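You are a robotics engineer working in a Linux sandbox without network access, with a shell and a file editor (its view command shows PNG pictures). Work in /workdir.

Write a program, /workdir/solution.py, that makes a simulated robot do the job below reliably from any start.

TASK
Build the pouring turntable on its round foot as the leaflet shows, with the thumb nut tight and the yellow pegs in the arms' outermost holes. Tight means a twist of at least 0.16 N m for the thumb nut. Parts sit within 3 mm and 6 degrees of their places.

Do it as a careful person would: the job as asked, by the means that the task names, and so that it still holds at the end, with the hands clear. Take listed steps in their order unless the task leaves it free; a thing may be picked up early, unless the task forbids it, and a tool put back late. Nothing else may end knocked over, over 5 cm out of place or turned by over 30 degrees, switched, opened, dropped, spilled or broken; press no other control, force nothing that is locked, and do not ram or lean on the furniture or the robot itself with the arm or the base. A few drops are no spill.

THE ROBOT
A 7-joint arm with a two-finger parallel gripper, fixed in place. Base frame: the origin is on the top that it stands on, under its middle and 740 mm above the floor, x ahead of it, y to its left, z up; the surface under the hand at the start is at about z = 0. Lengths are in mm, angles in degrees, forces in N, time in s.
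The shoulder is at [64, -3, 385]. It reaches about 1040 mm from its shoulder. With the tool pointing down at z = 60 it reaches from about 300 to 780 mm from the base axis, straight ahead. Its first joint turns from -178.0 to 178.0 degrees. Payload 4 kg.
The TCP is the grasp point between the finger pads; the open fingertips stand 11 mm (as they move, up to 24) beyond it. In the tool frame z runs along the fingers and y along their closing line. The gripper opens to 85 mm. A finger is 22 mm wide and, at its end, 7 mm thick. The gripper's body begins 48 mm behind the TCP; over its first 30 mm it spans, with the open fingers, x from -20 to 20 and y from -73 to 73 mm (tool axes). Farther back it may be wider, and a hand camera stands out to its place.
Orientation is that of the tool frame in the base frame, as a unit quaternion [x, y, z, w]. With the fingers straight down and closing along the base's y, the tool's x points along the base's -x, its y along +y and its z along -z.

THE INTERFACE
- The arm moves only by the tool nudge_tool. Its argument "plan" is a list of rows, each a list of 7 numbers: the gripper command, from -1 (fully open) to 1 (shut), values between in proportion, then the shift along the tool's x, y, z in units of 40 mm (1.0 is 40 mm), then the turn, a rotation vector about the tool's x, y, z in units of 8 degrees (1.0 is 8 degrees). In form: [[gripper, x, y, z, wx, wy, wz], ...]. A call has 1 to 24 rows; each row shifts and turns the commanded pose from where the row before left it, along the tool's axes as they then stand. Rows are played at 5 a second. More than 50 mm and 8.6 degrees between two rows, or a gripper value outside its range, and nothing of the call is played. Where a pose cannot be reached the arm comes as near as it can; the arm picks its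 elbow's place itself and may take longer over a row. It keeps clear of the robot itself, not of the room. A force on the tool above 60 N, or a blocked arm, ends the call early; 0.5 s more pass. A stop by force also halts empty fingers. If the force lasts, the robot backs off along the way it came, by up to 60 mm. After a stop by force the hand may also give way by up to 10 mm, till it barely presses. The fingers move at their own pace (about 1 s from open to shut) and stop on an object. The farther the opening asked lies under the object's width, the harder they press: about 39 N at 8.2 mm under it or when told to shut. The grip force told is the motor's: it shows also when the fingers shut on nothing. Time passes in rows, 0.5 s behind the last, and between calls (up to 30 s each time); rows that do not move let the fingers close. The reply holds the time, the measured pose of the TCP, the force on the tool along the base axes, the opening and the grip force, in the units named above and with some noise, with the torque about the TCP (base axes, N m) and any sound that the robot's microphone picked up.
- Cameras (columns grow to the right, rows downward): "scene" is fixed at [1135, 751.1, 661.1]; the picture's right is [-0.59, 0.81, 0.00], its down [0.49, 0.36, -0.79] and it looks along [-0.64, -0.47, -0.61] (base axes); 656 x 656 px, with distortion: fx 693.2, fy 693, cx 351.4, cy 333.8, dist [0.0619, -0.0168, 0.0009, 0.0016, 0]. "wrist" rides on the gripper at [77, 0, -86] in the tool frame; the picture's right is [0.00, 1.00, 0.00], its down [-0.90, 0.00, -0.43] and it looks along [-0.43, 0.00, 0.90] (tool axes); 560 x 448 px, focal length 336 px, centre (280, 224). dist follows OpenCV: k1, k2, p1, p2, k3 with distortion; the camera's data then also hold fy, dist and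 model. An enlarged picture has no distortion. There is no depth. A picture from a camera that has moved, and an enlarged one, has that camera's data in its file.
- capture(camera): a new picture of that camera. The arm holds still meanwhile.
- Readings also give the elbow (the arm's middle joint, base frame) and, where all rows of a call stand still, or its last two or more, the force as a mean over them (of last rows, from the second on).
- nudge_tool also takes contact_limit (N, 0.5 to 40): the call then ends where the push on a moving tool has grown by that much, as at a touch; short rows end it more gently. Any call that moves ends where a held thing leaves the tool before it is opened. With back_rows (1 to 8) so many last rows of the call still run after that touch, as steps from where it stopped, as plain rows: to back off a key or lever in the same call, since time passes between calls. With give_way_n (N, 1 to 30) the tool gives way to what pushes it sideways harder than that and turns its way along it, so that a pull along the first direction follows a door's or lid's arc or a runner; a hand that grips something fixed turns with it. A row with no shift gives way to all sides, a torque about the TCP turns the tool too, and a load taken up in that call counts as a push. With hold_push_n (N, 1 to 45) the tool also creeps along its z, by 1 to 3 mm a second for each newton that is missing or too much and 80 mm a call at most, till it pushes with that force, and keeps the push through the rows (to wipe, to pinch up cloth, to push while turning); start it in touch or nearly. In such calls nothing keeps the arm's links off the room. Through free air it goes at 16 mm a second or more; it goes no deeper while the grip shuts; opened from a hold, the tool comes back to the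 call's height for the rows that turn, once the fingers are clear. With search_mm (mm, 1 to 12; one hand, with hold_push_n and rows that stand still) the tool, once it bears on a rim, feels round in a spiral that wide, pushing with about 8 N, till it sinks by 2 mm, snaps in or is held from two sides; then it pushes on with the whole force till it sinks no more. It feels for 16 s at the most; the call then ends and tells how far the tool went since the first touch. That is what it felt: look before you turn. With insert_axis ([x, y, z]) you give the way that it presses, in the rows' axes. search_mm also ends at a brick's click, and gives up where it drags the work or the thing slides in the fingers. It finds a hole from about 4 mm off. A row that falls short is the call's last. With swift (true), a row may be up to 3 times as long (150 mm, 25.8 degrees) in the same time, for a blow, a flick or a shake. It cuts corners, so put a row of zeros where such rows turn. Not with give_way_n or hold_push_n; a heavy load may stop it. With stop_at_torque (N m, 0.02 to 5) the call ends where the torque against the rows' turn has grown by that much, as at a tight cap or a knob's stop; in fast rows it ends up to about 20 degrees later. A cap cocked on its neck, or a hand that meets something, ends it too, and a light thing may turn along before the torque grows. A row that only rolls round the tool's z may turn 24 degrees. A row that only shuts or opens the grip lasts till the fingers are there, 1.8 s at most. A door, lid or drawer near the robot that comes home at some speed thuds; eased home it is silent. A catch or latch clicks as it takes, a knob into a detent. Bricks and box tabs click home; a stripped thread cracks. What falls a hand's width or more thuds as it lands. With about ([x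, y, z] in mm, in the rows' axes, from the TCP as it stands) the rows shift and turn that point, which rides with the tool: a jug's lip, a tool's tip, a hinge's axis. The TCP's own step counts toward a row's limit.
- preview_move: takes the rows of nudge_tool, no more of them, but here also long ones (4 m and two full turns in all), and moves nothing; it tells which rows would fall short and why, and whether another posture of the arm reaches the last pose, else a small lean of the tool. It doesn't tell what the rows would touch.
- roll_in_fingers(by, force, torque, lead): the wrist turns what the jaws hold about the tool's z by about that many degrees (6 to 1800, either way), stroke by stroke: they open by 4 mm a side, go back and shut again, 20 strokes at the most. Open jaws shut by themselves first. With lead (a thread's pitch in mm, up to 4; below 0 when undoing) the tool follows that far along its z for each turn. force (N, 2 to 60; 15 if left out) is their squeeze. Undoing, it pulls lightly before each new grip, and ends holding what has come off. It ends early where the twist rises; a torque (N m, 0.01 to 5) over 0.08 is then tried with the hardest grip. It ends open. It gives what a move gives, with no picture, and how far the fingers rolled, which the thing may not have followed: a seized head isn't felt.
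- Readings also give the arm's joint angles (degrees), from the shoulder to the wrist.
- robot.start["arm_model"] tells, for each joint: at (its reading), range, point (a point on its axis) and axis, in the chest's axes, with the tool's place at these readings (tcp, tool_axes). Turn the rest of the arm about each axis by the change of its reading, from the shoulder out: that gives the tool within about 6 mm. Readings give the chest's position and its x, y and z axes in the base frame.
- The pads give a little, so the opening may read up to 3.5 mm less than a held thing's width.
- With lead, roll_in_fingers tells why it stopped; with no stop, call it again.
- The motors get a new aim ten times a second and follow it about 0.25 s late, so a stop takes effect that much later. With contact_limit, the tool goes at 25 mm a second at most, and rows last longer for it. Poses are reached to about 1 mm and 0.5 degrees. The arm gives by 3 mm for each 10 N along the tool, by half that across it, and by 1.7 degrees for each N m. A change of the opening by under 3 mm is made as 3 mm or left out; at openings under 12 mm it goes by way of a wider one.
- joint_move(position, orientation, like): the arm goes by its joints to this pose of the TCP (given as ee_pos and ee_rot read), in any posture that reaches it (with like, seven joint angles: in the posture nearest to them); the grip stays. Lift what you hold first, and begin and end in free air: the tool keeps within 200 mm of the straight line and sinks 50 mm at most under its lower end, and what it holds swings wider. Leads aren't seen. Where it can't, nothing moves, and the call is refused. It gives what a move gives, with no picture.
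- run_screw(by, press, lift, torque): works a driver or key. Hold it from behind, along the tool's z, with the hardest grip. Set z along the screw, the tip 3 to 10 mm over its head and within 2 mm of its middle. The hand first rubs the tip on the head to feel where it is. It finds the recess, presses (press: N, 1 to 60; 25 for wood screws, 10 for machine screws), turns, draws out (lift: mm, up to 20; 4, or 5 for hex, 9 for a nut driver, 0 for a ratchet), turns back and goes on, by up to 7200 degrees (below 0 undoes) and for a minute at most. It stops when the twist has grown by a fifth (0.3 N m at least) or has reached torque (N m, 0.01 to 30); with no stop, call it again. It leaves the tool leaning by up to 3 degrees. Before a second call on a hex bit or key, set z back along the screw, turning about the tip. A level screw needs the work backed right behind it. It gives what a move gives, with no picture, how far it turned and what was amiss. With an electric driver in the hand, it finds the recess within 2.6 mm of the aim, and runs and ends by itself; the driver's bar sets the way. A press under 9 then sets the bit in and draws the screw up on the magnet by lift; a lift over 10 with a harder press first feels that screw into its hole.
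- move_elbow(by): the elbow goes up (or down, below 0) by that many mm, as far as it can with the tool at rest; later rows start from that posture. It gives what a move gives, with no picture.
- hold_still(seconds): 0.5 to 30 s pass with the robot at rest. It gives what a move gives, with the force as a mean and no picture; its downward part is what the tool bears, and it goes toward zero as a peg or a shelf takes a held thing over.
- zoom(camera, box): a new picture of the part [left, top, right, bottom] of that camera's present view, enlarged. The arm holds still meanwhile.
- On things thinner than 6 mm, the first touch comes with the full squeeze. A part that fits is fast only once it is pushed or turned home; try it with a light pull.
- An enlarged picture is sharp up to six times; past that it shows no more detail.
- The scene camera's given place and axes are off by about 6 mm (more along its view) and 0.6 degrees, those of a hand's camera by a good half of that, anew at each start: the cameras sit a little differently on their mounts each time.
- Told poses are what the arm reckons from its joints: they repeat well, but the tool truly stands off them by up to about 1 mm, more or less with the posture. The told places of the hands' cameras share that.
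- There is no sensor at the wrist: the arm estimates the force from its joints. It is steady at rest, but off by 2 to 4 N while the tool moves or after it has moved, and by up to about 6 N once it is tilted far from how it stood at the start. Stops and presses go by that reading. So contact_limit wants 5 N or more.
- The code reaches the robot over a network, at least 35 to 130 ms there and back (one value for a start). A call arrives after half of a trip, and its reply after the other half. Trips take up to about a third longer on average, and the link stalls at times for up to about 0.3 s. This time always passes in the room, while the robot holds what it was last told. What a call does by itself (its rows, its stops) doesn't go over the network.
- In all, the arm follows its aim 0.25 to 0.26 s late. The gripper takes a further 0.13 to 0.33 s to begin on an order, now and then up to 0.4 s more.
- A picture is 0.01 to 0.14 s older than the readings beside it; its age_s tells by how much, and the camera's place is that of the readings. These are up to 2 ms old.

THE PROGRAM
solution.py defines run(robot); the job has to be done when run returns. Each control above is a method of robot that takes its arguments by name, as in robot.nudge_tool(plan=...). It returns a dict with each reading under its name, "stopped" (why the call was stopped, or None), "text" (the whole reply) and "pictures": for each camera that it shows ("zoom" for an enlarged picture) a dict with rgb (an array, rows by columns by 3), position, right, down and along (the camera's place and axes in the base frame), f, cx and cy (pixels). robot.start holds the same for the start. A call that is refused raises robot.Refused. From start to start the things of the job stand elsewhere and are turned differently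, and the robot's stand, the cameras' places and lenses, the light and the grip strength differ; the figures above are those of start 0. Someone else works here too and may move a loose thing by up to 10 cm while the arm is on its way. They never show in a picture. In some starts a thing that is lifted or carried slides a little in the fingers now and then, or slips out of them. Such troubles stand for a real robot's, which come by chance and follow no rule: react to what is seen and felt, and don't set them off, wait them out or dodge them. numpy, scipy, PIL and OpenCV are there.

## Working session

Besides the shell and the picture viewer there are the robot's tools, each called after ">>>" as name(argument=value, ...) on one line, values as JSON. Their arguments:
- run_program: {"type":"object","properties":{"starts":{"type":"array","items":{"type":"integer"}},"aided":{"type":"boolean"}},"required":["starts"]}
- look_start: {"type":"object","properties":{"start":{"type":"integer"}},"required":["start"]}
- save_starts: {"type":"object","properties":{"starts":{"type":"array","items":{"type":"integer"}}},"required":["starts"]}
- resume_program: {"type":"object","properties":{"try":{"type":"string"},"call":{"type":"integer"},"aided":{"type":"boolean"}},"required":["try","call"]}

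Start 0 reads:
t: 0.0
ee_pos: [266.8, 367.6, 328.3]
ee_rot: [0.0, 1.0, 0.0, 0.0]
ft_force: [0.0, 0.0, 0.0]
torque: [0.0, 0.0, 0.0]
gripper_width: 85.2
gripper_force: 0.1
joint angles: [55.4, 20.0, -6.9, 97.2, 2.6, 62.9, 117.0]
elbow: [145.9, 115.2, 779.9]
chest position: [0.1, -0.1, 384.7]
chest axes: [[1.0, 0.0, 0.0], [0.0, 1.0, 0.0], [0.0, 0.0, 1.0]]
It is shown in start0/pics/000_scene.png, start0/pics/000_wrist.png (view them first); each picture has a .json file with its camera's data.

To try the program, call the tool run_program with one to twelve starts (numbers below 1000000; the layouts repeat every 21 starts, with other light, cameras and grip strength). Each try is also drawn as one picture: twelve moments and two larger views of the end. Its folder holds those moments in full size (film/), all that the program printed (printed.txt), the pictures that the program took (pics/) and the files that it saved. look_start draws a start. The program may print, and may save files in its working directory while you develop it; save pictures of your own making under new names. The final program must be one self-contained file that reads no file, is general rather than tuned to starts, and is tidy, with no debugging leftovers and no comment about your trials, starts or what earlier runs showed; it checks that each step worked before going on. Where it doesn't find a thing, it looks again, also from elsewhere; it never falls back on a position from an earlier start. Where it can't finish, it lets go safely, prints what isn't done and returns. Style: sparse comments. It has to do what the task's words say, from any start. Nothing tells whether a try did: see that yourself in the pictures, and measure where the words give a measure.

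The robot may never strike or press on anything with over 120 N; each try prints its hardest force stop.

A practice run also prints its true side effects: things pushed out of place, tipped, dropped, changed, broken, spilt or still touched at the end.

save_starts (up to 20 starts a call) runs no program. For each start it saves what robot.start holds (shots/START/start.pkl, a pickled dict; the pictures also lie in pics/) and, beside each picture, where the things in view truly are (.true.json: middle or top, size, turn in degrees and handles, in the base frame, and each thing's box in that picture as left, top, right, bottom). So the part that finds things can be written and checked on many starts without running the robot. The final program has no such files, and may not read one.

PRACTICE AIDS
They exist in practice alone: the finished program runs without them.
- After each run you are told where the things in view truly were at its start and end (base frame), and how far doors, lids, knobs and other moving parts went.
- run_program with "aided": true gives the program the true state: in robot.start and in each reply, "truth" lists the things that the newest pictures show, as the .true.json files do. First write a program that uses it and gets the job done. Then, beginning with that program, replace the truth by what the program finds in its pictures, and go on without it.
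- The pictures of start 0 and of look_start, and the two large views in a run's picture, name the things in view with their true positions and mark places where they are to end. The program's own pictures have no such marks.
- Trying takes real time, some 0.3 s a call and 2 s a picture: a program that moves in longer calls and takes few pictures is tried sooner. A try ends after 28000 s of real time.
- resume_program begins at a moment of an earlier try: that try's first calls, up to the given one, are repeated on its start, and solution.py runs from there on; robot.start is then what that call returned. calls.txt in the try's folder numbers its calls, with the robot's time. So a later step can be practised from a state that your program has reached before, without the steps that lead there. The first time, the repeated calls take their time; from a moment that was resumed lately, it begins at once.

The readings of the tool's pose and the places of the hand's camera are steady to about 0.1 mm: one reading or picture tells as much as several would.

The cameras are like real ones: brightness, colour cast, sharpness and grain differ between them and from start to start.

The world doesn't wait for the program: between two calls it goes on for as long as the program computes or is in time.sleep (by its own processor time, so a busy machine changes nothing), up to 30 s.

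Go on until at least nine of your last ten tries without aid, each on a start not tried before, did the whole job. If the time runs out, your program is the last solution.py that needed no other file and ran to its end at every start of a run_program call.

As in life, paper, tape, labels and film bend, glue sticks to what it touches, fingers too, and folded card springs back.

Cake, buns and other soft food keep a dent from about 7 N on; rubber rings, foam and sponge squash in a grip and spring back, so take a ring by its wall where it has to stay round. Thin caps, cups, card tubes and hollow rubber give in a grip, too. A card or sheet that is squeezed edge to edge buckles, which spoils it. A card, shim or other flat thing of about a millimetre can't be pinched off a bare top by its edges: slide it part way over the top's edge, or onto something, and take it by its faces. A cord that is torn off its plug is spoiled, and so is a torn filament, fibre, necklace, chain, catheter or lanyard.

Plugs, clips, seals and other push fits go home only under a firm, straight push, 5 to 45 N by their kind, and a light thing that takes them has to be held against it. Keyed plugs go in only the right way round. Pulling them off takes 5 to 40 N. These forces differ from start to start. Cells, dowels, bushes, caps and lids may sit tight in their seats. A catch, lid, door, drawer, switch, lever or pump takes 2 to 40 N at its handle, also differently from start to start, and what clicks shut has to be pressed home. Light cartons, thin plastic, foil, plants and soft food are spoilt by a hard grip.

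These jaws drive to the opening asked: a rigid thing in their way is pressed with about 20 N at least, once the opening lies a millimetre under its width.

```bash
cd /workdir; ls -laR . | head -50; cat start0/pics/*.json; nproc; python3 -V
```

```text
.:
total 16
drwxr-xr-x  4 agent agent 4096 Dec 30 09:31 .
drwxr-xr-x 22 root  root  4096 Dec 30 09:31 ..
drwxr-xr-x  2 agent agent 4096 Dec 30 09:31 pics
drwxr-xr-x  3 agent agent 4096 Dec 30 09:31 start0

./pics:
total 8
drwxr-xr-x 2 agent agent 4096 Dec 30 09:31 .
drwxr-xr-x 4 agent agent 4096 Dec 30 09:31 ..

./start0:
total 12
drwxr-xr-x 3 agent agent 4096 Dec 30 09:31 .
drwxr-xr-x 4 agent agent 4096 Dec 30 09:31 ..
drwxr-xr-x 2 agent agent 4096 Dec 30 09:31 pics

./start0/pics:
total 956
drwxr-xr-x 2 agent agent   4096 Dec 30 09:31 .
drwxr-xr-x 3 agent agent   4096 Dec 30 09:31 ..
-rw-r--r-- 1 agent agent    273 Jan  1  1970 000_scene.json
-rw-r--r-- 1 agent agent 607248 Jan  1  1970 000_scene.png
-rw-r--r-- 1 agent agent    191 Jan  1  1970 000_wrist.json
-rw-r--r-- 1 agent agent 348768 Jan  1  1970 000_wrist.png
{"position": [1135.0, 751.1, 661.1], "right": [-0.5902, 0.8072, 0.0], "down": [0.4945, 0.3616, -0.7904], "along": [-0.638, -0.4665, -0.6126], "f": 693.2, "cx": 351.4, "cy": 333.8, "fy": 693.0, "dist": [0.0619, -0.0168, 0.0009, 0.0016, 0], "model": "radial", "age_s": 0.032}{"position": [189.1, 367.7, 414.1], "right": [0.0007, 1.0, 0.0011], "down": [0.9026, -0.001, 0.4305], "along": [0.4305, 0.0007, -0.9026], "f": 335.5, "cx": 280.0, "cy": 224.0, "age_s": 0.053}2
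Python 3.13.15
```

View /workdir/start0/pics/000_scene.png

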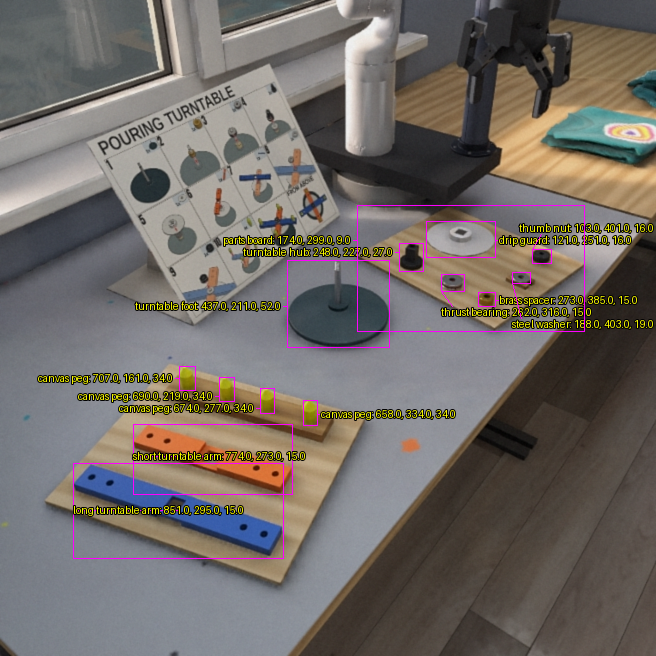

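View /workdir/start0/pics/000_wrist.png

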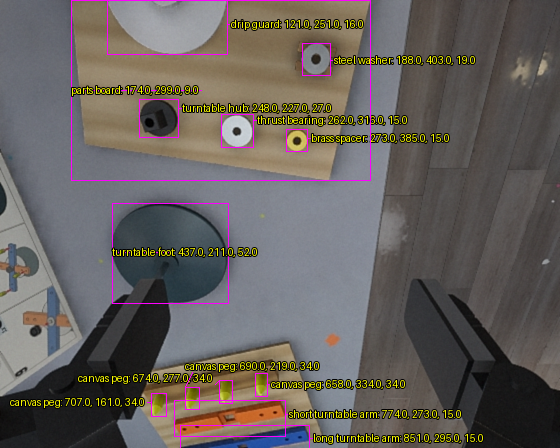

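```bash
cd /workdir; cat > solution.py <<'EOF'
import numpy as np
from PIL import Image
def run(robot):
    print({k:v for k,v in robot.start.items() if k not in ('pictures',)})
    for i,b in enumerate([[80,60,350,330],[90,110,200,220],[170,70,300,200],[130,180,250,300],[220,140,345,265],[150,230,260,340],[350,190,590,340],[280,240,400,360],[60,350,340,570]]):
        r=robot.zoom(camera='scene',box=b)
        print(r['text'])
        print({k:v for k,v in r['pictures']['zoom'].items() if k!='rgb'}, r['pictures']['zoom']['rgb'].shape)
EOF
```

```text
(no output)
```

>>> run_program(starts=[0], aided=true)

```text
start 0: the program ran to its end; ended at 1 s after 9 calls; force stops 0; side effects: none; picture: runs/001_start0/film.png
truly, at the start (base frame, mm): turntable foot middle [437.0, 211.0, 52.0], turned 170.0 degrees; brass spacer middle [273.0, 385.0, 15.0], turned 171.0 degrees; thrust bearing middle [262.0, 316.0, 15.0], turned 171.0 degrees; turntable hub middle [248.0, 227.0, 27.0], turned -169.0 degrees; drip guard middle [121.0, 251.0, 16.0], turned -179.0 degrees; short turntable arm middle [774.0, 273.0, 15.0], turned -74.0 degrees; long turntable arm middle [851.0, 295.0, 15.0], turned -74.0 degrees; steel washer middle [188.0, 403.0, 19.0], turned 171.0 degrees; canvas peg middle [658.0, 334.0, 34.0], turned -164.0 degrees; canvas peg middle [674.0, 277.0, 34.0], turned -164.0 degrees; canvas peg middle [690.0, 219.0, 34.0], turned -164.0 degrees; canvas peg middle [707.0, 161.0, 34.0], turned -164.0 degrees; thumb nut middle [103.0, 401.0, 16.0], turned 171.0 degrees; parts board middle [174.0, 299.0, 9.0], turned 171.0 degrees
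truly, at the end (base frame, mm): turntable foot middle [437.0, 211.0, 52.0], turned 170.0 degrees; brass spacer middle [273.0, 385.0, 15.0], turned 171.0 degrees; thrust bearing middle [262.0, 316.0, 15.0], turned 171.0 degrees; turntable hub middle [248.0, 227.0, 27.0], turned -169.0 degrees; drip guard middle [121.0, 251.0, 16.0], turned -179.0 degrees; short turntable arm middle [774.0, 273.0, 15.0], turned -74.0 degrees; long turntable arm middle [851.0, 295.0, 15.0], turned -74.0 degrees; steel washer middle [188.0, 403.0, 19.0], turned 171.0 degrees; canvas peg middle [658.0, 334.0, 34.0], turned -164.0 degrees; canvas peg middle [674.0, 277.0, 34.0], turned -164.0 degrees; canvas peg middle [690.0, 219.0, 34.0], turned -164.0 degrees; canvas peg middle [707.0, 161.0, 34.0], turned -164.0 degrees; thumb nut middle [103.0, 401.0, 16.0], turned 171.0 degrees; parts board middle [174.0, 299.0, 9.0], turned 171.0 degrees
5,  0.3616, -0.7904]), 'along': array([-0.638 , -0.4665, -0.6126]), 'f': 1696.1, 'cx': 659.3, 'cy': 664.9, 'age_s': 0.025} (656, 656, 3)
6.00 times; it has an f, cx and cy of its own
{'position': array([1135. ,  751.1,  661.1]), 'right': array([-0.5902,  0.8072,  0.    ]), 'down': array([ 0.4945,  0.3616, -0.7904]), 'along': array([-0.638 , -0.4665, -0.6126]), 'f': 4160.0, 'cx': 1557.6, 'cy': 1333.9, 'age_s': 0.028} (656, 656, 3)
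5.07 times; it has an f, cx and cy of its own
{'position': array([1135. ,  751.1,  661.1]), 'right': array([-0.5902,  0.8072,  0.    ]), 'down': array([ 0.4945,  0.3616, -0.7904]), 'along': array([-0.638 , -0.4665, -0.6126]), 'f': 3514.3, 'cx': 915.4, 'cy': 1329.4, 'age_s': 0.048} (656, 656, 3)
5.48 times; it has an f, cx and cy of its own
{'position': array([1135. ,  751.1,  661.1]), 'right': array([-0.5902,  0.8072,  0.    ]), 'down': array([ 0.4945,  0.3616, -0.7904]), 'along': array([-0.638 , -0.4665, -0.6126]), 'f': 3797.7, 'cx': 1208.7, 'cy': 840.4, 'age_s': 0.028} (656, 656, 3)
5.26 times; it has an f, cx and cy of its own
{'position': array([1135. ,  751.1,  661.1]), 'right': array([-0.5902,  0.8072,  0.    ]), 'down': array([ 0.4945,  0.3616, -0.7904]), 'along': array([-0.638 , -0.4665, -0.6126]), 'f': 3644.3, 'cx': 689.6, 'cy': 1016.1, 'age_s': 0.042} (656, 656, 3)
5.97 times; it has an f, cx and cy of its own
{'position': array([1135. ,  751.1,  661.1]), 'right': array([-0.5902,  0.8072,  0.    ]), 'down': array([ 0.4945,  0.3616, -0.7904]), 'along': array([-0.638 , -0.4665, -0.6126]), 'f': 4140.5, 'cx': 1199.8, 'cy': 619.2, 'age_s': 0.032} (656, 656, 3)
2.76 times; it has an f, cx and cy of its own
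{'position': array([1135. ,  751.1,  661.1]), 'right': array([-0.5902,  0.8072,  0.    ]), 'down': array([ 0.4945,  0.3616, -0.7904]), 'along': array([-0.638 , -0.4665, -0.6126]), 'f': 1910.4, 'cx': 3.9, 'cy': 517.1, 'age_s': 0.045} (656, 656, 3)
5.47 times; it has an f, cx and cy of its own
{'position': array([1135. ,  751.1,  661.1]), 'right': array([-0.5902,  0.8072,  0.    ]), 'down': array([ 0.4945,  0.3616, -0.7904]), 'along': array([-0.638 , -0.4665, -0.6126]), 'f': 3789.6, 'cx': 390.3, 'cy': 512.5, 'age_s': 0.038} (656, 656, 3)
2.36 times; it has an f, cx and cy of its own
{'position': array([1135. ,  751.1,  661.1]), 'right': array([-0.5902,  0.8072,  0.    ]), 'down': array([ 0.4945,  0.3616, -0.7904]), 'along': array([-0.638 , -0.4665, -0.6126]), 'f': 1638.2, 'cx': 682.8, 'cy': 32.0, 'age_s': 0.028} (656, 656, 3)
```

>>> save_starts(starts=[0,1,2,3,4,5,6,7,8,9,10,11,12,13,14,15,16,17,18,19])

```text
shots/0: start.pkl, pics/000_scene.true.json, pics/000_wrist.true.json
shots/1: start.pkl, pics/000_scene.true.json, pics/000_wrist.true.json
shots/2: start.pkl, pics/000_scene.true.json, pics/000_wrist.true.json
shots/3: start.pkl, pics/000_scene.true.json, pics/000_wrist.true.json
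shots/4: start.pkl, pics/000_scene.true.json, pics/000_wrist.true.json
shots/5: start.pkl, pics/000_scene.true.json, pics/000_wrist.true.json
shots/6: start.pkl, pics/000_scene.true.json, pics/000_wrist.true.json
shots/7: start.pkl, pics/000_scene.true.json, pics/000_wrist.true.json
shots/8: start.pkl, pics/000_scene.true.json, pics/000_wrist.true.json
shots/9: start.pkl, pics/000_scene.true.json, pics/000_wrist.true.json
shots/10: start.pkl, pics/000_scene.true.json, pics/000_wrist.true.json
shots/11: start.pkl, pics/000_scene.true.json, pics/000_wrist.true.json
shots/12: start.pkl, pics/000_scene.true.json, pics/000_wrist.true.json
shots/13: start.pkl, pics/000_scene.true.json, pics/000_wrist.true.json
shots/14: start.pkl, pics/000_scene.true.json, pics/000_wrist.true.json
shots/15: start.pkl, pics/000_scene.true.json, pics/000_wrist.true.json
shots/16: start.pkl, pics/000_scene.true.json, pics/000_wrist.true.json
shots/17: start.pkl, pics/000_scene.true.json, pics/000_wrist.true.json
shots/18: start.pkl, pics/000_scene.true.json, pics/000_wrist.true.json
shots/19: start.pkl, pics/000_scene.true.json, pics/000_wrist.true.json
```

```bash
cd /workdir; ls -R runs/001_start0; head -c 7000 runs/001_start0/printed.txt; cat shots/0/pics/000_scene.true.json
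```

```text
runs/001_start0:
calls.txt
film
film.png
pics
printed.txt
solution.py

runs/001_start0/film:
00_0s.png
01_0s.png
02_0s.png
03_0s.png
04_0s.png
05_0s.png
06_1s.png
07_1s.png
08_1s.png
09_1s.png
10_1s.png
11_1s.png

runs/001_start0/pics:
000_scene.json
000_scene.png
000_wrist.json
000_wrist.png
001_zoom.json
001_zoom.png
002_zoom.json
002_zoom.png
003_zoom.json
003_zoom.png
004_zoom.json
004_zoom.png
005_zoom.json
005_zoom.png
006_zoom.json
006_zoom.png
007_zoom.json
007_zoom.png
008_zoom.json
008_zoom.png
009_zoom.json
009_zoom.png
{'stopped': None, 'text': 't: 0.0\nee_pos: [266.8, 367.6, 328.3]\nee_rot: [0.0, 1.0, 0.0, 0.0]\nft_force: [0.0, 0.0, 0.0]\ntorque: [0.0, 0.0, 0.0]\ngripper_width: 85.2\ngripper_force: 0.1\njoint angles: [55.4, 20.0, -6.9, 97.2, 2.6, 62.9, 117.0]\nelbow: [145.9, 115.2, 779.9]\nchest position: [0.1, -0.1, 384.7]\nchest axes: [[1.0, 0.0, 0.0], [0.0, 1.0, 0.0], [0.0, 0.0, 1.0]]', 't': 0.0, 'ee_pos': [266.8, 367.6, 328.3], 'ee_rot': [0.0, 1.0, 0.0, 0.0], 'ft_force': [0.0, 0.0, 0.0], 'torque': [0.0, 0.0, 0.0], 'gripper_width': 85.2, 'gripper_force': 0.1, 'joint angles': [55.4, 20.0, -6.9, 97.2, 2.6, 62.9, 117.0], 'elbow': [145.9, 115.2, 779.9], 'chest position': [0.1, -0.1, 384.7], 'chest axes': [[1.0, 0.0, 0.0], [0.0, 1.0, 0.0], [0.0, 0.0, 1.0]], 'truth': [{'name': 'turntable foot', 'centre': [437.0, 211.0, 52.0], 'size': [160.0, 160.0, 104.0], 'yaw': 170.0, 'tilt': 0, 'foot_top_z': [0.0, 104.0]}, {'name': 'brass spacer', 'centre': [273.0, 385.0, 15.0], 'size': [24.0, 23.0, 12.0], 'yaw': 171.0, 'tilt': 0, 'foot_top_z': [9.0, 21.0]}, {'name': 'thrust bearing', 'centre': [262.0, 316.0, 15.0], 'size': [36.0, 34.0, 11.0], 'yaw': 171.0, 'tilt': 0, 'foot_top_z': [9.0, 20.0]}, {'name': 'turntable hub', 'centre': [248.0, 227.0, 27.0], 'size': [40.0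, 38.0, 37.0], 'yaw': -169.0, 'tilt': 0, 'foot_top_z': [9.0, 46.0]}, {'name': 'drip guard', 'centre': [121.0, 251.0, 16.0], 'size': [124.0, 124.0, 14.0], 'yaw': -179.0, 'tilt': 0, 'foot_top_z': [9.0, 23.0]}, {'name': 'short turntable arm', 'centre': [774.0, 273.0, 15.0], 'size': [201.0, 32.0, 12.0], 'yaw': -74.0, 'tilt': 0, 'foot_top_z': [9.0, 21.0]}, {'name': 'long turntable arm', 'centre': [851.0, 295.0, 15.0], 'size': [252.0, 32.0, 12.0], 'yaw': -74.0, 'tilt': 0, 'foot_top_z': [9.0, 21.0]}, {'name': 'steel washer', 'centre': [188.0, 403.0, 19.0], 'size': [30.0, 29.0, 3.0], 'yaw': 171.0, 'tilt': 0, 'foot_top_z': [17.0, 20.0]}, {'name': 'canvas peg', 'centre': [658.0, 334.0, 34.0], 'size': [18.0, 18.0, 44.0], 'yaw': -164.0, 'tilt': 0, 'foot_top_z': [12.0, 56.0]}, {'name': 'canvas peg', 'centre': [674.0, 277.0, 34.0], 'size': [18.0, 18.0, 44.0], 'yaw': -164.0, 'tilt': 0, 'foot_top_z': [12.0, 56.0]}, {'name': 'canvas peg', 'centre': [690.0, 219.0, 34.0], 'size': [18.0, 18.0, 44.0], 'yaw': -164.0, 'tilt': 0, 'foot_top_z': [12.0, 56.0]}, {'name': 'canvas peg', 'centre': [707.0, 161.0, 34.0], 'size': [18.0, 18.0, 44.0], 'yaw': -164.0, 'tilt': 0, 'foot_top_z': [12.0, 56.0]}, {'name': 'thumb nut', 'centre': [103.0, 401.0, 16.0], 'size': [30.0, 29.0, 14.0], 'yaw': 171.0, 'tilt': 0, 'foot_top_z': [9.0, 23.0]}, {'name': 'parts board', 'centre': [174.0, 299.0, 9.0], 'size': [260.0, 300.0, 17.0], 'yaw': 171.0, 'tilt': 0, 'foot_top_z': [0.0, 17.0]}], 'arm_model': {'at': [55.4, 20.01, -6.86, 97.18, 2.62, 62.92, 116.97], 'range': [[-175.0, 175.0], [-126.0, 126.0], [-175.0, 175.0], [2.0, 145.0], [-175.0, 175.0], [-117.0, 117.0], [-175.0, 175.0]], 'point': [[60.0, 0.0, -128.3], [64.4, -3.1, 0.0], [110.6, 52.6, 197.7], [145.8, 114.9, 395.6], [224.3, 283.4, 301.2], [267.0, 367.6, 253.0],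 [266.8, 367.8, 85.6]], 'axis': [[0.0, 0.0, 1.0], [-0.8232, 0.5678, 0.0], [-0.1943, -0.2817, -0.9396], [-0.881, 0.4713, 0.0409], [-0.4037, -0.794, 0.4545], [-0.8914, 0.4533, 0.0002], [-0.0002, -0.0008, 1.0]], 'slides': [False, False, False, False, False, False, False], 'tcp': [266.9, 367.9, -56.5], 'tool_axes': [[-1.0, -0.0002, -0.0002], [-0.0002, 1.0, 0.0008], [0.0002, 0.0008, -1.0]]}}
2.45 times; it has an f, cx and cy of its own
{'position': array([1135. ,  751.1,  661.1]), 'right': array([-0.5902,  0.8072,  0.    ]), 'down': array([ 0.4945,  0.3616, -0.7904]), 'along': array([-0.638 , -0.4665, -0.6126]), 'f': 1696.1, 'cx': 659.3, 'cy': 664.9, 'age_s': 0.025} (656, 656, 3)
6.00 times; it has an f, cx and cy of its own
{'position': array([1135. ,  751.1,  661.1]), 'right': array([-0.5902,  0.8072,  0.    ]), 'down': array([ 0.4945,  0.3616, -0.7904]), 'along': array([-0.638 , -0.4665, -0.6126]), 'f': 4160.0, 'cx': 1557.6, 'cy': 1333.9, 'age_s': 0.028} (656, 656, 3)
5.07 times; it has an f, cx and cy of its own
{'position': array([1135. ,  751.1,  661.1]), 'right': array([-0.5902,  0.8072,  0.    ]), 'down': array([ 0.4945,  0.3616, -0.7904]), 'along': array([-0.638 , -0.4665, -0.6126]), 'f': 3514.3, 'cx': 915.4, 'cy': 1329.4, 'age_s': 0.048} (656, 656, 3)
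5.48 times; it has an f, cx and cy of its own
{'position': array([1135. ,  751.1,  661.1]), 'right': array([-0.5902,  0.8072,  0.    ]), 'down': array([ 0.4945,  0.3616, -0.7904]), 'along': array([-0.638 , -0.4665, -0.6126]), 'f': 3797.7, 'cx': 1208.7, 'cy': 840.4, 'age_s': 0.028} (656, 656, 3)
5.26 times; it has an f, cx and cy of its own
{'position': array([1135. ,  751.1,  661.1]), 'right': array([-0.5902,  0.8072,  0.    ]), 'down': array([ 0.4945,  0.3616, -0.7904]), 'along': array([-0.638 , -0.4665, -0.6126]), 'f': 3644.3, 'cx': 689.6, 'cy': 1016.1, 'age_s': 0.042} (656, 656, 3)
5.97 times; it has an f, cx and cy of its own
{'position': array([1135. ,  751.1,  661.1]), 'right': array([-0.5902,  0.8072,  0.    ]), 'down': array([ 0.4945,  0.3616, -0.7904]), 'along': array([-0.638 , -0.4665, -0.6126]), 'f': 4140.5, 'cx': 1199.8, 'cy': 619.2, 'age_s': 0.032} (656, 656, 3)
2.76 times; it has an f, cx and cy of its own
{'position': array([1135. ,  751.1,  661.1]), 'right': array([-0.5902,  0.8072,  0.    ]), 'down': array([ 0.4945,  0.3616, -0.7904]), 'along': array([-0.638 , -0.4665, -0.6126]), 'f': 1910.4, 'cx': 3.9, 'cy': 517.1, 'age_s': 0.045} (656, 656, 3)
5.47 times; it has an f, cx and cy of its own
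{'position': array([1135. ,  751.1,  661.1]), 'right': array([-0.5902,  0.8072,  0.    ]), 'down': array([ 0.4945,  0.3616, -0.7904]), 'along': array([-0.638 , -0.4665, -0.6126]), 'f': 3789.6, 'cx': 390.3, 'cy': 512.5, 'age_s': 0.038} (656, 656, 3)
2.36 times; it has an f, cx and cy of its own
{'position': array([1135. ,  751.1,  661.1]), 'right': array([-0.5902,  0.8072,  0.    ]), 'down': array([ 0.4945,  0.3616, -0.7904]), 'along': array([-0.638 , -0.4665, -0.6126]), 'f': 1638.2, 'cx': 682.8, 'cy': 32.0, 'age_s': 0.028} (656, 656, 3)
{"time_s": 0.0, "things": [{"name": "turntable foot", "centre": [437.0, 211.0, 52.0], "size": [160.0, 160.0, 104.0], "yaw": 170.0, "tilt": 0, "foot_top_z": [0.0, 104.0], "box": [287, 260, 389, 347]}, {"name": "brass spacer", "centre": [273.0, 385.0, 15.0], "size": [24.0, 23.0, 12.0], "yaw": 171.0, "tilt": 0, "foot_top_z": [9.0, 21.0], "box": [478, 292, 495, 306]}, {"name": "thrust bearing", "centre": [262.0, 316.0, 15.0], "size": [36.0, 34.0, 11.0], "yaw": 171.0, "tilt": 0, "foot_top_z": [9.0, 20.0], "box": [441, 274, 464, 291]}, {"name": "turntable hub", "centre": [248.0, 227.0, 27.0], "size": [40.0, 38.0, 37.0], "yaw": -169.0, "tilt": 0, "foot_top_z": [9.0, 46.0], "box": [399, 243, 423, 271]}, {"name": "drip guard", "centre": [121.0, 251.0, 16.0], "size": [124.0, 124.0, 14.0], "yaw": -179.0, "tilt": 0, "foot_top_z": [9.0, 23.0], "box": [426, 221, 495, 257]}, {"name": "short turntable arm", "centre": [774.0, 273.0, 15.0], "size": [201.0, 32.0, 12.0], "yaw": -74.0, "tilt": 0, "foot_top_z": [9.0, 21.0], "box": [133, 424, 292, 494]}, {"name": "long turntable arm", "centre": [851.0, 295.0, 15.0], "size": [252.0, 32.0, 12.0], "yaw": -74.0, "tilt": 0, "foot_top_z": [9.0, 21.0], "box": [73, 463, 283, 558]}, {"name": "steel washer", "centre": [188.0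, 403.0, 19.0], "size": [30.0, 29.0, 3.0], "yaw": 171.0, "tilt": 0, "foot_top_z": [17.0, 20.0], "box": [512, 272, 530, 283]}, {"name": "canvas peg", "centre": [658.0, 334.0, 34.0], "size": [18.0, 18.0, 44.0], "yaw": -164.0, "tilt": 0, "foot_top_z": [12.0, 56.0], "box": [303, 400, 317, 425]}, {"name": "canvas peg", "centre": [674.0, 277.0, 34.0], "size": [18.0, 18.0, 44.0], "yaw": -164.0, "tilt": 0, "foot_top_z": [12.0, 56.0], "box": [260, 388, 274, 413]}, {"name": "canvas peg", "centre": [690.0, 219.0, 34.0], "size": [18.0, 18.0, 44.0], "yaw": -164.0, "tilt": 0, "foot_top_z": [12.0, 56.0], "box": [219, 377, 234, 401]}, {"name": "canvas peg", "centre": [707.0, 161.0, 34.0], "size": [18.0, 18.0, 44.0], "yaw": -164.0, "tilt": 0, "foot_top_z": [12.0, 56.0], "box": [179, 366, 195, 390]}, {"name": "thumb nut", "centre": [103.0, 401.0, 16.0], "size": [30.0, 29.0, 14.0], "yaw": 171.0, "tilt": 0, "foot_top_z": [9.0, 23.0], "box": [532, 249, 551, 263]}, {"name": "parts board", "centre": [174.0, 299.0, 9.0], "size": [260.0, 300.0, 17.0], "yaw": 171.0, "tilt": 0, "foot_top_z": [0.0, 17.0], "box": [357, 205, 584, 331]}]}
```

View /workdir/runs/001_start0/pics/001_zoom.png

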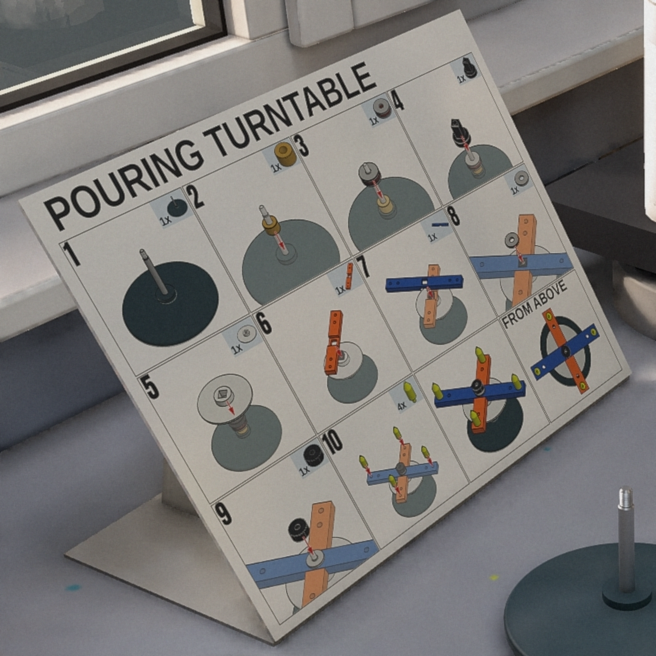

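View /workdir/runs/001_start0/pics/007_zoom.png

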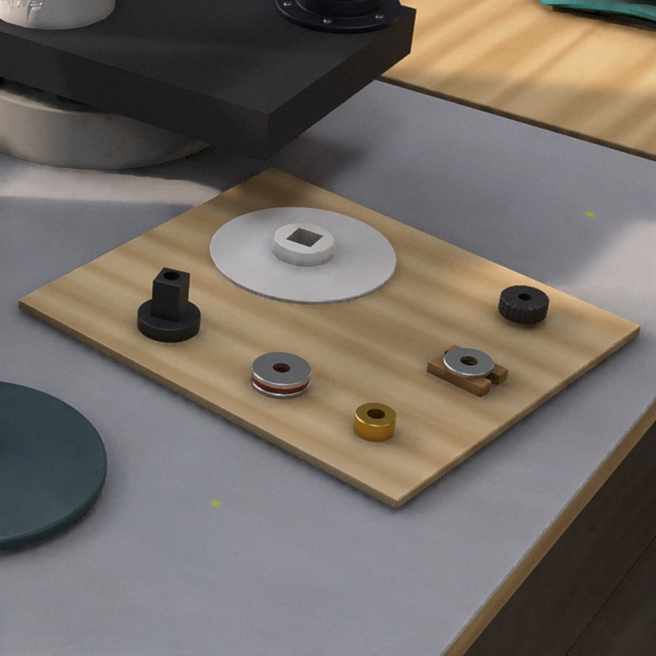

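View /workdir/runs/001_start0/pics/008_zoom.png

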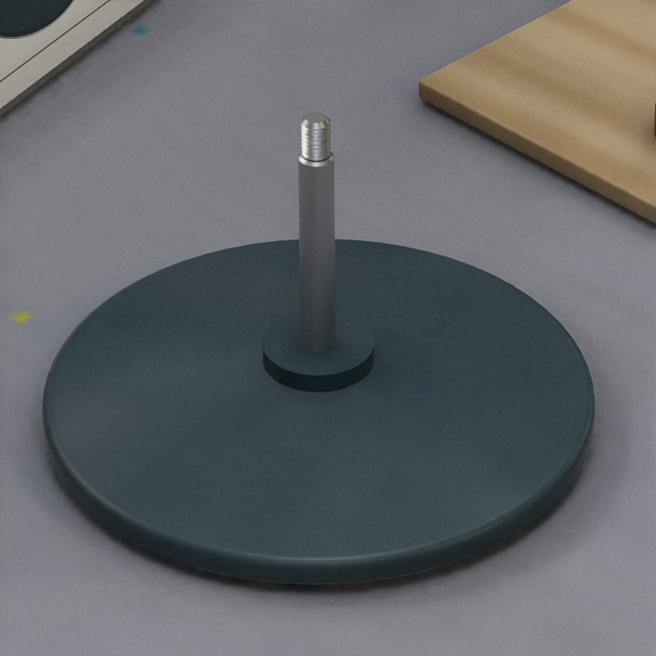

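View /workdir/runs/001_start0/pics/009_zoom.png

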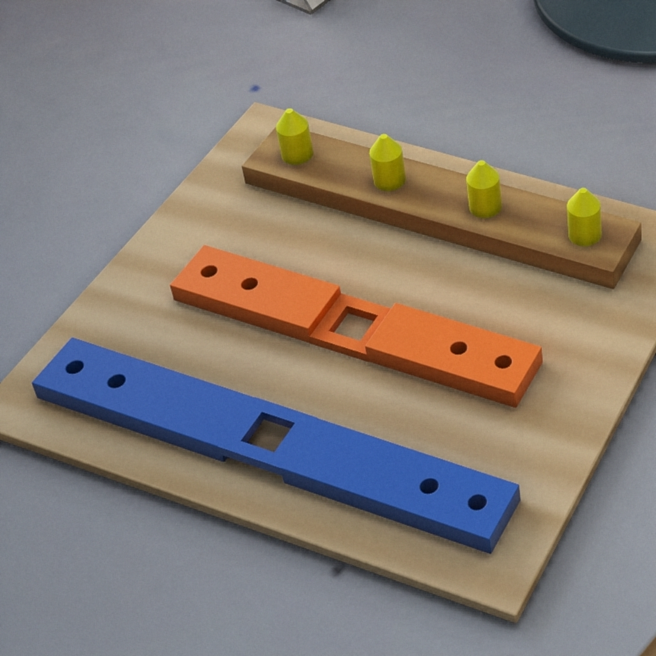

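```bash
cd /workdir; python3 -c "
from PIL import Image
ims=[Image.open(f'runs/001_start0/pics/00{i}_zoom.png') for i in (3,4,5,6)]
W=Image.new('RGB',(1312,1312))
for i,m in enumerate(ims): W.paste(m,((i%2)*656,(i//2)*656))
W.save('pics/leaf.png')
for k in range(2):
  W=Image.new('RGB',(4*480,3*480))
  for i in range(10):
    s=k*10+i
    W.paste(Image.open(f'shots/{s}/pics/000_scene.png').resize((480,480)),((i%4)*480,(i//4)*480))
  W.save(f'pics/all{k}.png')
"
python3 -c "
import json,pickle
for s in range(20):
    d=pickle.load(open(f'shots/{s}/start.pkl','rb'))
    t=json.load(open(f'shots/{s}/pics/000_scene.true.json'))['things']
    print(s,d['ee_pos'],d['ee_rot'],d['chest position'],d['joint angles'],d['pictures']['scene']['position'],d['pictures']['scene']['rgb'].shape,d['pictures']['wrist']['rgb'].shape,d['pictures']['wrist']['f'])
    print('    ',' '.join(f\"{x['name'].split()[0][:5]}{x['name'].split()[-1][:4]}({x['centre'][0]:.0f},{x['centre'][1]:.0f},{x['centre'][2]:.0f};{x['yaw']:.0f})\" for x in t))
"
```

```text
0 [266.8, 367.6, 328.3] [0.0, 1.0, 0.0, 0.0] [0.1, -0.1, 384.7] [55.4, 20.0, -6.9, 97.2, 2.6, 62.9, 117.0] [1135.   751.1  661.1] (656, 656, 3) (448, 560, 3) 335.5
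     turntfoot(437,211,52;170) brassspac(273,385,15;171) thrusbear(262,316,15;171) turnthub(248,227,27;-169) dripguar(121,251,16;-179) shortarm(774,273,15;-74) longarm(851,295,15;-74) steelwash(188,403,19;171) canvapeg(658,334,34;-164) canvapeg(674,277,34;-164) canvapeg(690,219,34;-164) canvapeg(707,161,34;-164) thumbnut(103,401,16;171) partsboar(174,299,9;171)
1 [335.1, 315.2, 369.8] [0.0, 1.0, 0.0, 0.0] [0.1, 0.0, 384.8] [45.3, 17.1, -4.5, 93.0, 1.4, 69.9, 129.9] [1229.   860.3  997.7] (656, 656, 3) (448, 560, 3) 335.5
     turntfoot(451,271,52;-155) brassspac(198,422,15;-178) thrusbear(200,352,15;-178) turnthub(204,262,27;-158) dripguar(74,262,16;-168) shortarm(741,255,15;-89) longarm(821,257,15;-89) steelwash(110,423,19;-178) canvapeg(644,342,34;-179) canvapeg(645,282,34;-179) canvapeg(647,222,34;-179) canvapeg(648,162,34;-179) thumbnut(28,405,16;-178) partsboar(117,319,9;-178)
2 [496.9, 219.6, 322.2] [0.0, 1.0, -0.001, 0.0] [0.1, 0.1, 384.9] [6.3, 32.5, -33.2, 83.8, 18.4, 69.2, 138.0] [1453.   718.3  834.7] (656, 656, 3) (448, 560, 3) 335.5
     turntfoot(410,261,52;151) brassspac(229,405,15;173) thrusbear(221,336,15;173) turnthub(210,246,27;-167) dripguar(81,267,16;-177) shortarm(749,250,15;-83) longarm(828,260,15;-83) steelwash(143,421,19;173) canvapeg(643,328,34;-173) canvapeg(651,269,34;-173) canvapeg(658,209,34;-173) canvapeg(665,150,34;-173) thumbnut(59,416,16;173) turntleaf(466,-66,133;174) partsboar(739,249,12;-173)
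3 [372.2, 345.9, 343.2] [0.0, 1.0, 0.0, 0.0] [0.1, 0.0, 384.9] [43.0, 24.7, -7.2, 87.0, 3.3, 68.5, 129.3] [1051.1  637.4  853.6] (656, 656, 3) (448, 560, 3) 335.5
     turntfoot(479,218,52;-157) brassspac(260,389,15;171) thrusbear(250,320,15;171) turnthub(236,231,27;-169) dripguar(108,256,16;-179) shortarm(776,323,15;-85) longarm(856,329,15;-85) steelwash(175,408,19;171) canvapeg(674,404,34;-175) canvapeg(679,344,34;-175) canvapeg(684,285,34;-175) canvapeg(689,225,34;-175) thumbnut(91,405,16;171) partsboar(161,303,9;171)
4 [542.1, -35.1, 327.9] [0.0, 1.0, 0.002, 0.0] [0.0, -0.1, 384.9] [23.7, 32.0, 45.6, 86.4, -23.6, 71.6, -154.9] [-99.3 588.5 869.7] (656, 656, 3) (448, 560, 3) 335.5
     turntfoot(401,225,52;174) brassspac(226,415,15;-180) thrusbear(226,345,15;-180) turnthub(227,255,27;-160) dripguar(97,260,16;-170) shortarm(747,258,15;-95) longarm(827,251,15;-95) steelwash(139,420,19;-180) canvapeg(661,355,34;175) canvapeg(655,296,34;175) canvapeg(650,236,34;175) canvapeg(645,176,34;175) thumbnut(56,405,16;-180) turntleaf(459,-76,133;177)
5 [244.0, 449.6, 296.6] [0.0, 1.0, 0.0, 0.001] [0.1, -0.1, 384.7] [62.6, 29.8, -7.9, 87.8, 4.5, 62.6, 108.5] [964.6 679.2 850. ] (656, 656, 3) (448, 560, 3) 335.5
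     turntfoot(424,251,52;-175) brassspac(222,406,15;173) thrusbear(214,336,15;173) turnthub(203,247,27;-167) dripguar(75,267,16;-177) shortarm(743,288,15;-87) longarm(823,292,15;-87) steelwash(136,421,19;173) canvapeg(644,373,34;-177) canvapeg(647,313,34;-177) canvapeg(650,253,34;-177) canvapeg(654,193,34;-177) thumbnut(52,416,16;173) partsboar(126,316,9;173)
6 [186.6, 420.1, 360.6] [0.0, 1.0, 0.0, 0.0] [-0.0, 0.3, 384.8] [69.5, 20.3, -5.1, 90.2, 1.9, 69.6, 105.1] [980.7 807.5 773.9] (656, 656, 3) (448, 560, 3) 335.5
     turntfoot(468,261,52;-170) brassspac(286,398,15;172) thrusbear(276,329,15;172) turnthub(263,240,27;-168) dripguar(135,263,16;-178) shortarm(783,284,15;-88) longarm(863,287,15;-88) steelwash(200,415,19;172) canvapeg(684,370,34;-178) canvapeg(687,310,34;-178) canvapeg(689,250,34;-178) canvapeg(692,190,34;-178) thumbnut(116,412,16;172) partsboar(187,311,9;172)
7 [461.6, 201.4, 338.5] [0.0, 1.0, 0.0, 0.0] [-0.1, 0.1, 384.8] [3.0, 26.8, -35.3, 90.0, 16.3, 68.4, 138.6] [-218.4  659.3  698.3] (656, 656, 3) (448, 560, 3) 335.5
     turntfoot(420,227,52;-167) brassspac(244,424,15;177) thrusbear(240,354,15;177) turnthub(235,264,27;-163) dripguar(105,276,16;-173) shortarm(765,260,15;-97) longarm(844,250,15;-97) steelwash(157,433,19;177) canvapeg(681,361,34;173) canvapeg(674,301,34;173) canvapeg(667,242,34;173) canvapeg(659,182,34;173) thumbnut(74,423,16;177) turntleaf(443,-47,133;-175) partsboar(755,261,12;173)
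8 [533.1, -104.9, 385.6] [0.0, 1.0, 0.0, 0.0] [0.1, 0.0, 384.8] [11.2, 27.7, 38.9, 78.9, -17.3, 79.3, -152.4] [-182.8  631.   790.3] (656, 656, 3) (448, 560, 3) 335.5
     turntfoot(426,190,52;173) brassspac(230,408,15;174) thrusbear(223,338,15;174) turnthub(213,248,27;-166) dripguar(84,267,16;-176) shortarm(732,308,15;-100) longarm(811,294,15;-100) steelwash(144,422,19;174) canvapeg(655,414,34;170) canvapeg(644,355,34;170) canvapeg(634,296,34;170) canvapeg(623,237,34;170) thumbnut(60,416,16;174) turntleaf(476,-32,133;-177)
9 [419.2, 183.9, 284.4] [0.0, 1.0, 0.0, 0.0] [0.0, 0.0, 384.8] [1.7, 24.9, -34.8, 104.3, 16.9, 56.0, 136.4] [-73.6 811.9 816. ] (656, 656, 3) (448, 560, 3) 335.5
     turntfoot(412,269,52;156) brassspac(235,393,15;171) thrusbear(224,324,15;171) turnthub(210,235,27;-169) dripguar(83,260,16;-179) shortarm(749,315,15;-90) longarm(829,315,15;-90) steelwash(150,411,19;171) canvapeg(654,405,34;-180) canvapeg(654,345,34;-180) canvapeg(654,285,34;-180) canvapeg(655,225,34;-180) thumbnut(65,409,16;171) turntleaf(467,0,133;-177) partsboar(136,307,9;171) partsboar(739,315,12;-180)
10 [192.1, 418.2, 337.3] [0.0, 1.0, 0.0, 0.0] [-0.1, -0.2, 384.8] [69.5, 21.4, -3.9, 93.1, 1.5, 65.5, 106.3] [1237.4  607.4 1174.2] (656, 656, 3) (448, 560, 3) 335.5
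     turntfoot(469,253,52;177) brassspac(236,394,15;171) thrusbear(226,325,15;171) turnthub(212,236,27;-169) dripguar(84,261,16;-179) shortarm(778,255,15;-90) longarm(858,255,15;-90) steelwash(151,412,19;171) canvapeg(682,344,34;-180) canvapeg(682,284,34;-180) canvapeg(683,224,34;-180) canvapeg(683,164,34;-180) thumbnut(67,410,16;171) partsboar(137,308,9;171)
11 [578.4, 83.2, 280.8] [0.0, 1.0, 0.0, 0.0] [-0.1, -0.1, 385.0] [-18.8, 46.3, -53.9, 79.6, 37.7, 72.9, 142.5] [ 16.2 812.2 876.3] (656, 656, 3) (448, 560, 3) 335.5
     turntfoot(405,224,52;176) brassspac(227,409,15;178) thrusbear(224,339,15;178) turnthub(220,249,27;-162) dripguar(90,260,16;-172) shortarm(752,322,15;-85) longarm(831,328,15;-85) steelwash(140,418,19;178) canvapeg(650,404,34;-175) canvapeg(655,344,34;-175) canvapeg(659,285,34;-175) canvapeg(664,225,34;-175) thumbnut(57,406,16;178) turntleaf(495,-26,133;175) partsboar(742,321,12;-175)
12 [541.9, -42.4, 377.6] [0.0, 1.0, 0.0, 0.0] [0.1, -0.0, 384.9] [21.0, 28.6, 42.7, 80.4, -19.3, 78.4, -158.0] [-198.6  741.8  680.3] (656, 656, 3) (448, 560, 3) 335.5
     turntfoot(436,264,52;149) brassspac(242,386,15;171) thrusbear(232,317,15;171) turnthub(218,228,27;-169) dripguar(91,252,16;-179) shortarm(746,307,15;-95) longarm(825,300,15;-95) steelwash(157,404,19;171) canvapeg(658,404,34;175) canvapeg(653,344,34;175) canvapeg(649,284,34;175) canvapeg(644,224,34;175) thumbnut(73,401,16;171) turntleaf(435,-65,133;-174)
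13 [444.9, 166.9, 381.2] [0.0, 1.0, 0.0, 0.0] [0.1, 0.3, 384.8] [-10.1, 23.4, -48.3, 90.2, 17.9, 74.5, 139.3] [939.  753.9 837.8] (656, 656, 3) (448, 560, 3) 335.5
     turntfoot(462,256,52;151) brassspac(242,399,15;171) thrusbear(231,330,15;171) turnthub(218,241,27;-169) dripguar(90,265,16;-179) shortarm(782,252,15;-85) longarm(861,258,15;-85) steelwash(156,417,19;171) canvapeg(680,334,34;-175) canvapeg(684,274,34;-175) canvapeg(689,215,34;-175) canvapeg(694,155,34;-175) thumbnut(72,415,16;171) turntleaf(445,-62,133;-178)
14 [421.4, 270.2, 325.8] [0.0, 1.0, 0.0, 0.0] [-0.0, -0.1, 384.7] [25.7, 24.6, -15.8, 91.6, 7.2, 64.9, 136.8] [1128.7 1064.7  934. ] (656, 656, 3) (448, 560, 3) 335.5
     turntfoot(413,251,52;-161) brassspac(238,416,15;-180) thrusbear(238,346,15;-180) turnthub(238,256,27;-160) dripguar(108,261,16;-170) shortarm(759,255,15;-94) longarm(839,249,15;-94) steelwash(151,421,19;-180) canvapeg(671,351,34;176) canvapeg(667,291,34;176) canvapeg(663,231,34;176) canvapeg(659,171,34;176) thumbnut(68,406,16;-180) turntleaf(408,-50,133;-178) partsboar(153,316,9;-180) partsboar(749,256,12;176)
15 [536.2, 88.8, 323.8] [0.0, 1.0, 0.0, 0.0] [0.1, -0.0, 384.8] [-20.6, 38.4, -54.7, 84.2, 31.9, 73.8, 142.9] [-160.6  437.2  878.4] (656, 656, 3) (448, 560, 3) 335.5
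     turntfoot(466,225,52;173) brassspac(257,396,15;172) thrusbear(247,327,15;172) turnthub(235,238,27;-168) dripguar(107,260,16;-178) shortarm(783,282,15;-80) longarm(862,296,15;-80) steelwash(171,413,19;172) canvapeg(674,354,34;-170) canvapeg(684,295,34;-170) canvapeg(695,236,34;-170) canvapeg(706,177,34;-170) thumbnut(87,409,16;172) turntleaf(493,-71,133;-165) partsboar(773,280,12;-170)
16 [470.1, 272.7, 371.9] [0.0, 1.0, 0.0, 0.0] [-0.0, 0.0, 384.8] [23.8, 27.7, -15.7, 77.6, 7.5, 75.7, 140.4] [-41.2 720.5 863.7] (656, 656, 3) (448, 560, 3) 335.5
     turntfoot(447,201,52;159) brassspac(246,377,15;166) thrusbear(230,309,15;166) turnthub(208,222,27;-174) dripguar(83,257,16;176) shortarm(752,269,15;-82) longarm(831,280,15;-82) steelwash(163,403,19;166) canvapeg(646,346,34;-172) canvapeg(654,286,34;-172) canvapeg(662,227,34;-172) canvapeg(670,167,34;-172) thumbnut(78,408,16;166) turntleaf(455,-40,133;-175) partsboar(742,268,12;-172)
17 [454.7, 210.3, 310.2] [0.0, 1.0, 0.0, 0.0] [0.0, 0.1, 384.9] [5.7, 27.8, -33.1, 93.7, 16.6, 63.4, 136.9] [1139.   628.3  675.7] (656, 656, 3) (448, 560, 3) 335.5
     turntfoot(435,223,52;172) brassspac(267,424,15;-179) thrusbear(268,354,15;-179) turnthub(270,264,27;-159) dripguar(140,266,16;-169) shortarm(739,257,15;-80) longarm(818,271,15;-80) steelwash(180,427,19;-179) canvapeg(630,329,34;-170) canvapeg(641,270,34;-170) canvapeg(651,211,34;-170) canvapeg(662,152,34;-170) thumbnut(97,410,16;-179) turntleaf(428,-75,133;-174) partsboar(730,255,12;-170) partsboar(184,322,9;-179)
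18 [462.9, 200.2, 368.3] [0.0, 1.0, 0.0, 0.0] [-0.1, 0.1, 384.8] [1.8, 25.6, -37.1, 86.3, 15.8, 73.4, 139.3] [-84.2 548.9 913.1] (656, 656, 3) (448, 560, 3) 335.5
     turntfoot(413,253,52;155) brassspac(227,408,15;178) thrusbear(225,338,15;178) turnthub(222,249,27;-162) dripguar(92,258,16;-172) shortarm(756,269,15;-96) longarm(836,260,15;-96) steelwash(140,416,19;178) canvapeg(672,368,34;174) canvapeg(665,309,34;174) canvapeg(659,249,34;174) canvapeg(652,189,34;174) thumbnut(57,404,16;178) turntleaf(382,-41,133;-172)
19 [450.0, 217.4, 299.5] [0.001, 1.0, 0.001, 0.0] [0.0, -0.2, 384.9] [9.8, 27.5, -28.2, 94.9, 14.4, 61.1, 137.6] [-221.3  522.7  819.1] (656, 656, 3) (448, 560, 3) 335.5
     turntfoot(434,231,52;-171) brassspac(209,412,15;180) thrusbear(209,342,15;180) turnthub(209,252,27;-160) dripguar(79,257,16;-170) shortarm(749,277,15;-83) longarm(829,287,15;-83) steelwash(122,417,19;180) canvapeg(645,356,34;-173) canvapeg(652,296,34;-173) canvapeg(659,237,34;-173) canvapeg(665,177,34;-173) thumbnut(39,403,16;180) turntleaf(416,-70,133;-167) partsboar(740,276,12;-173) partsboar(124,312,9;180)
```

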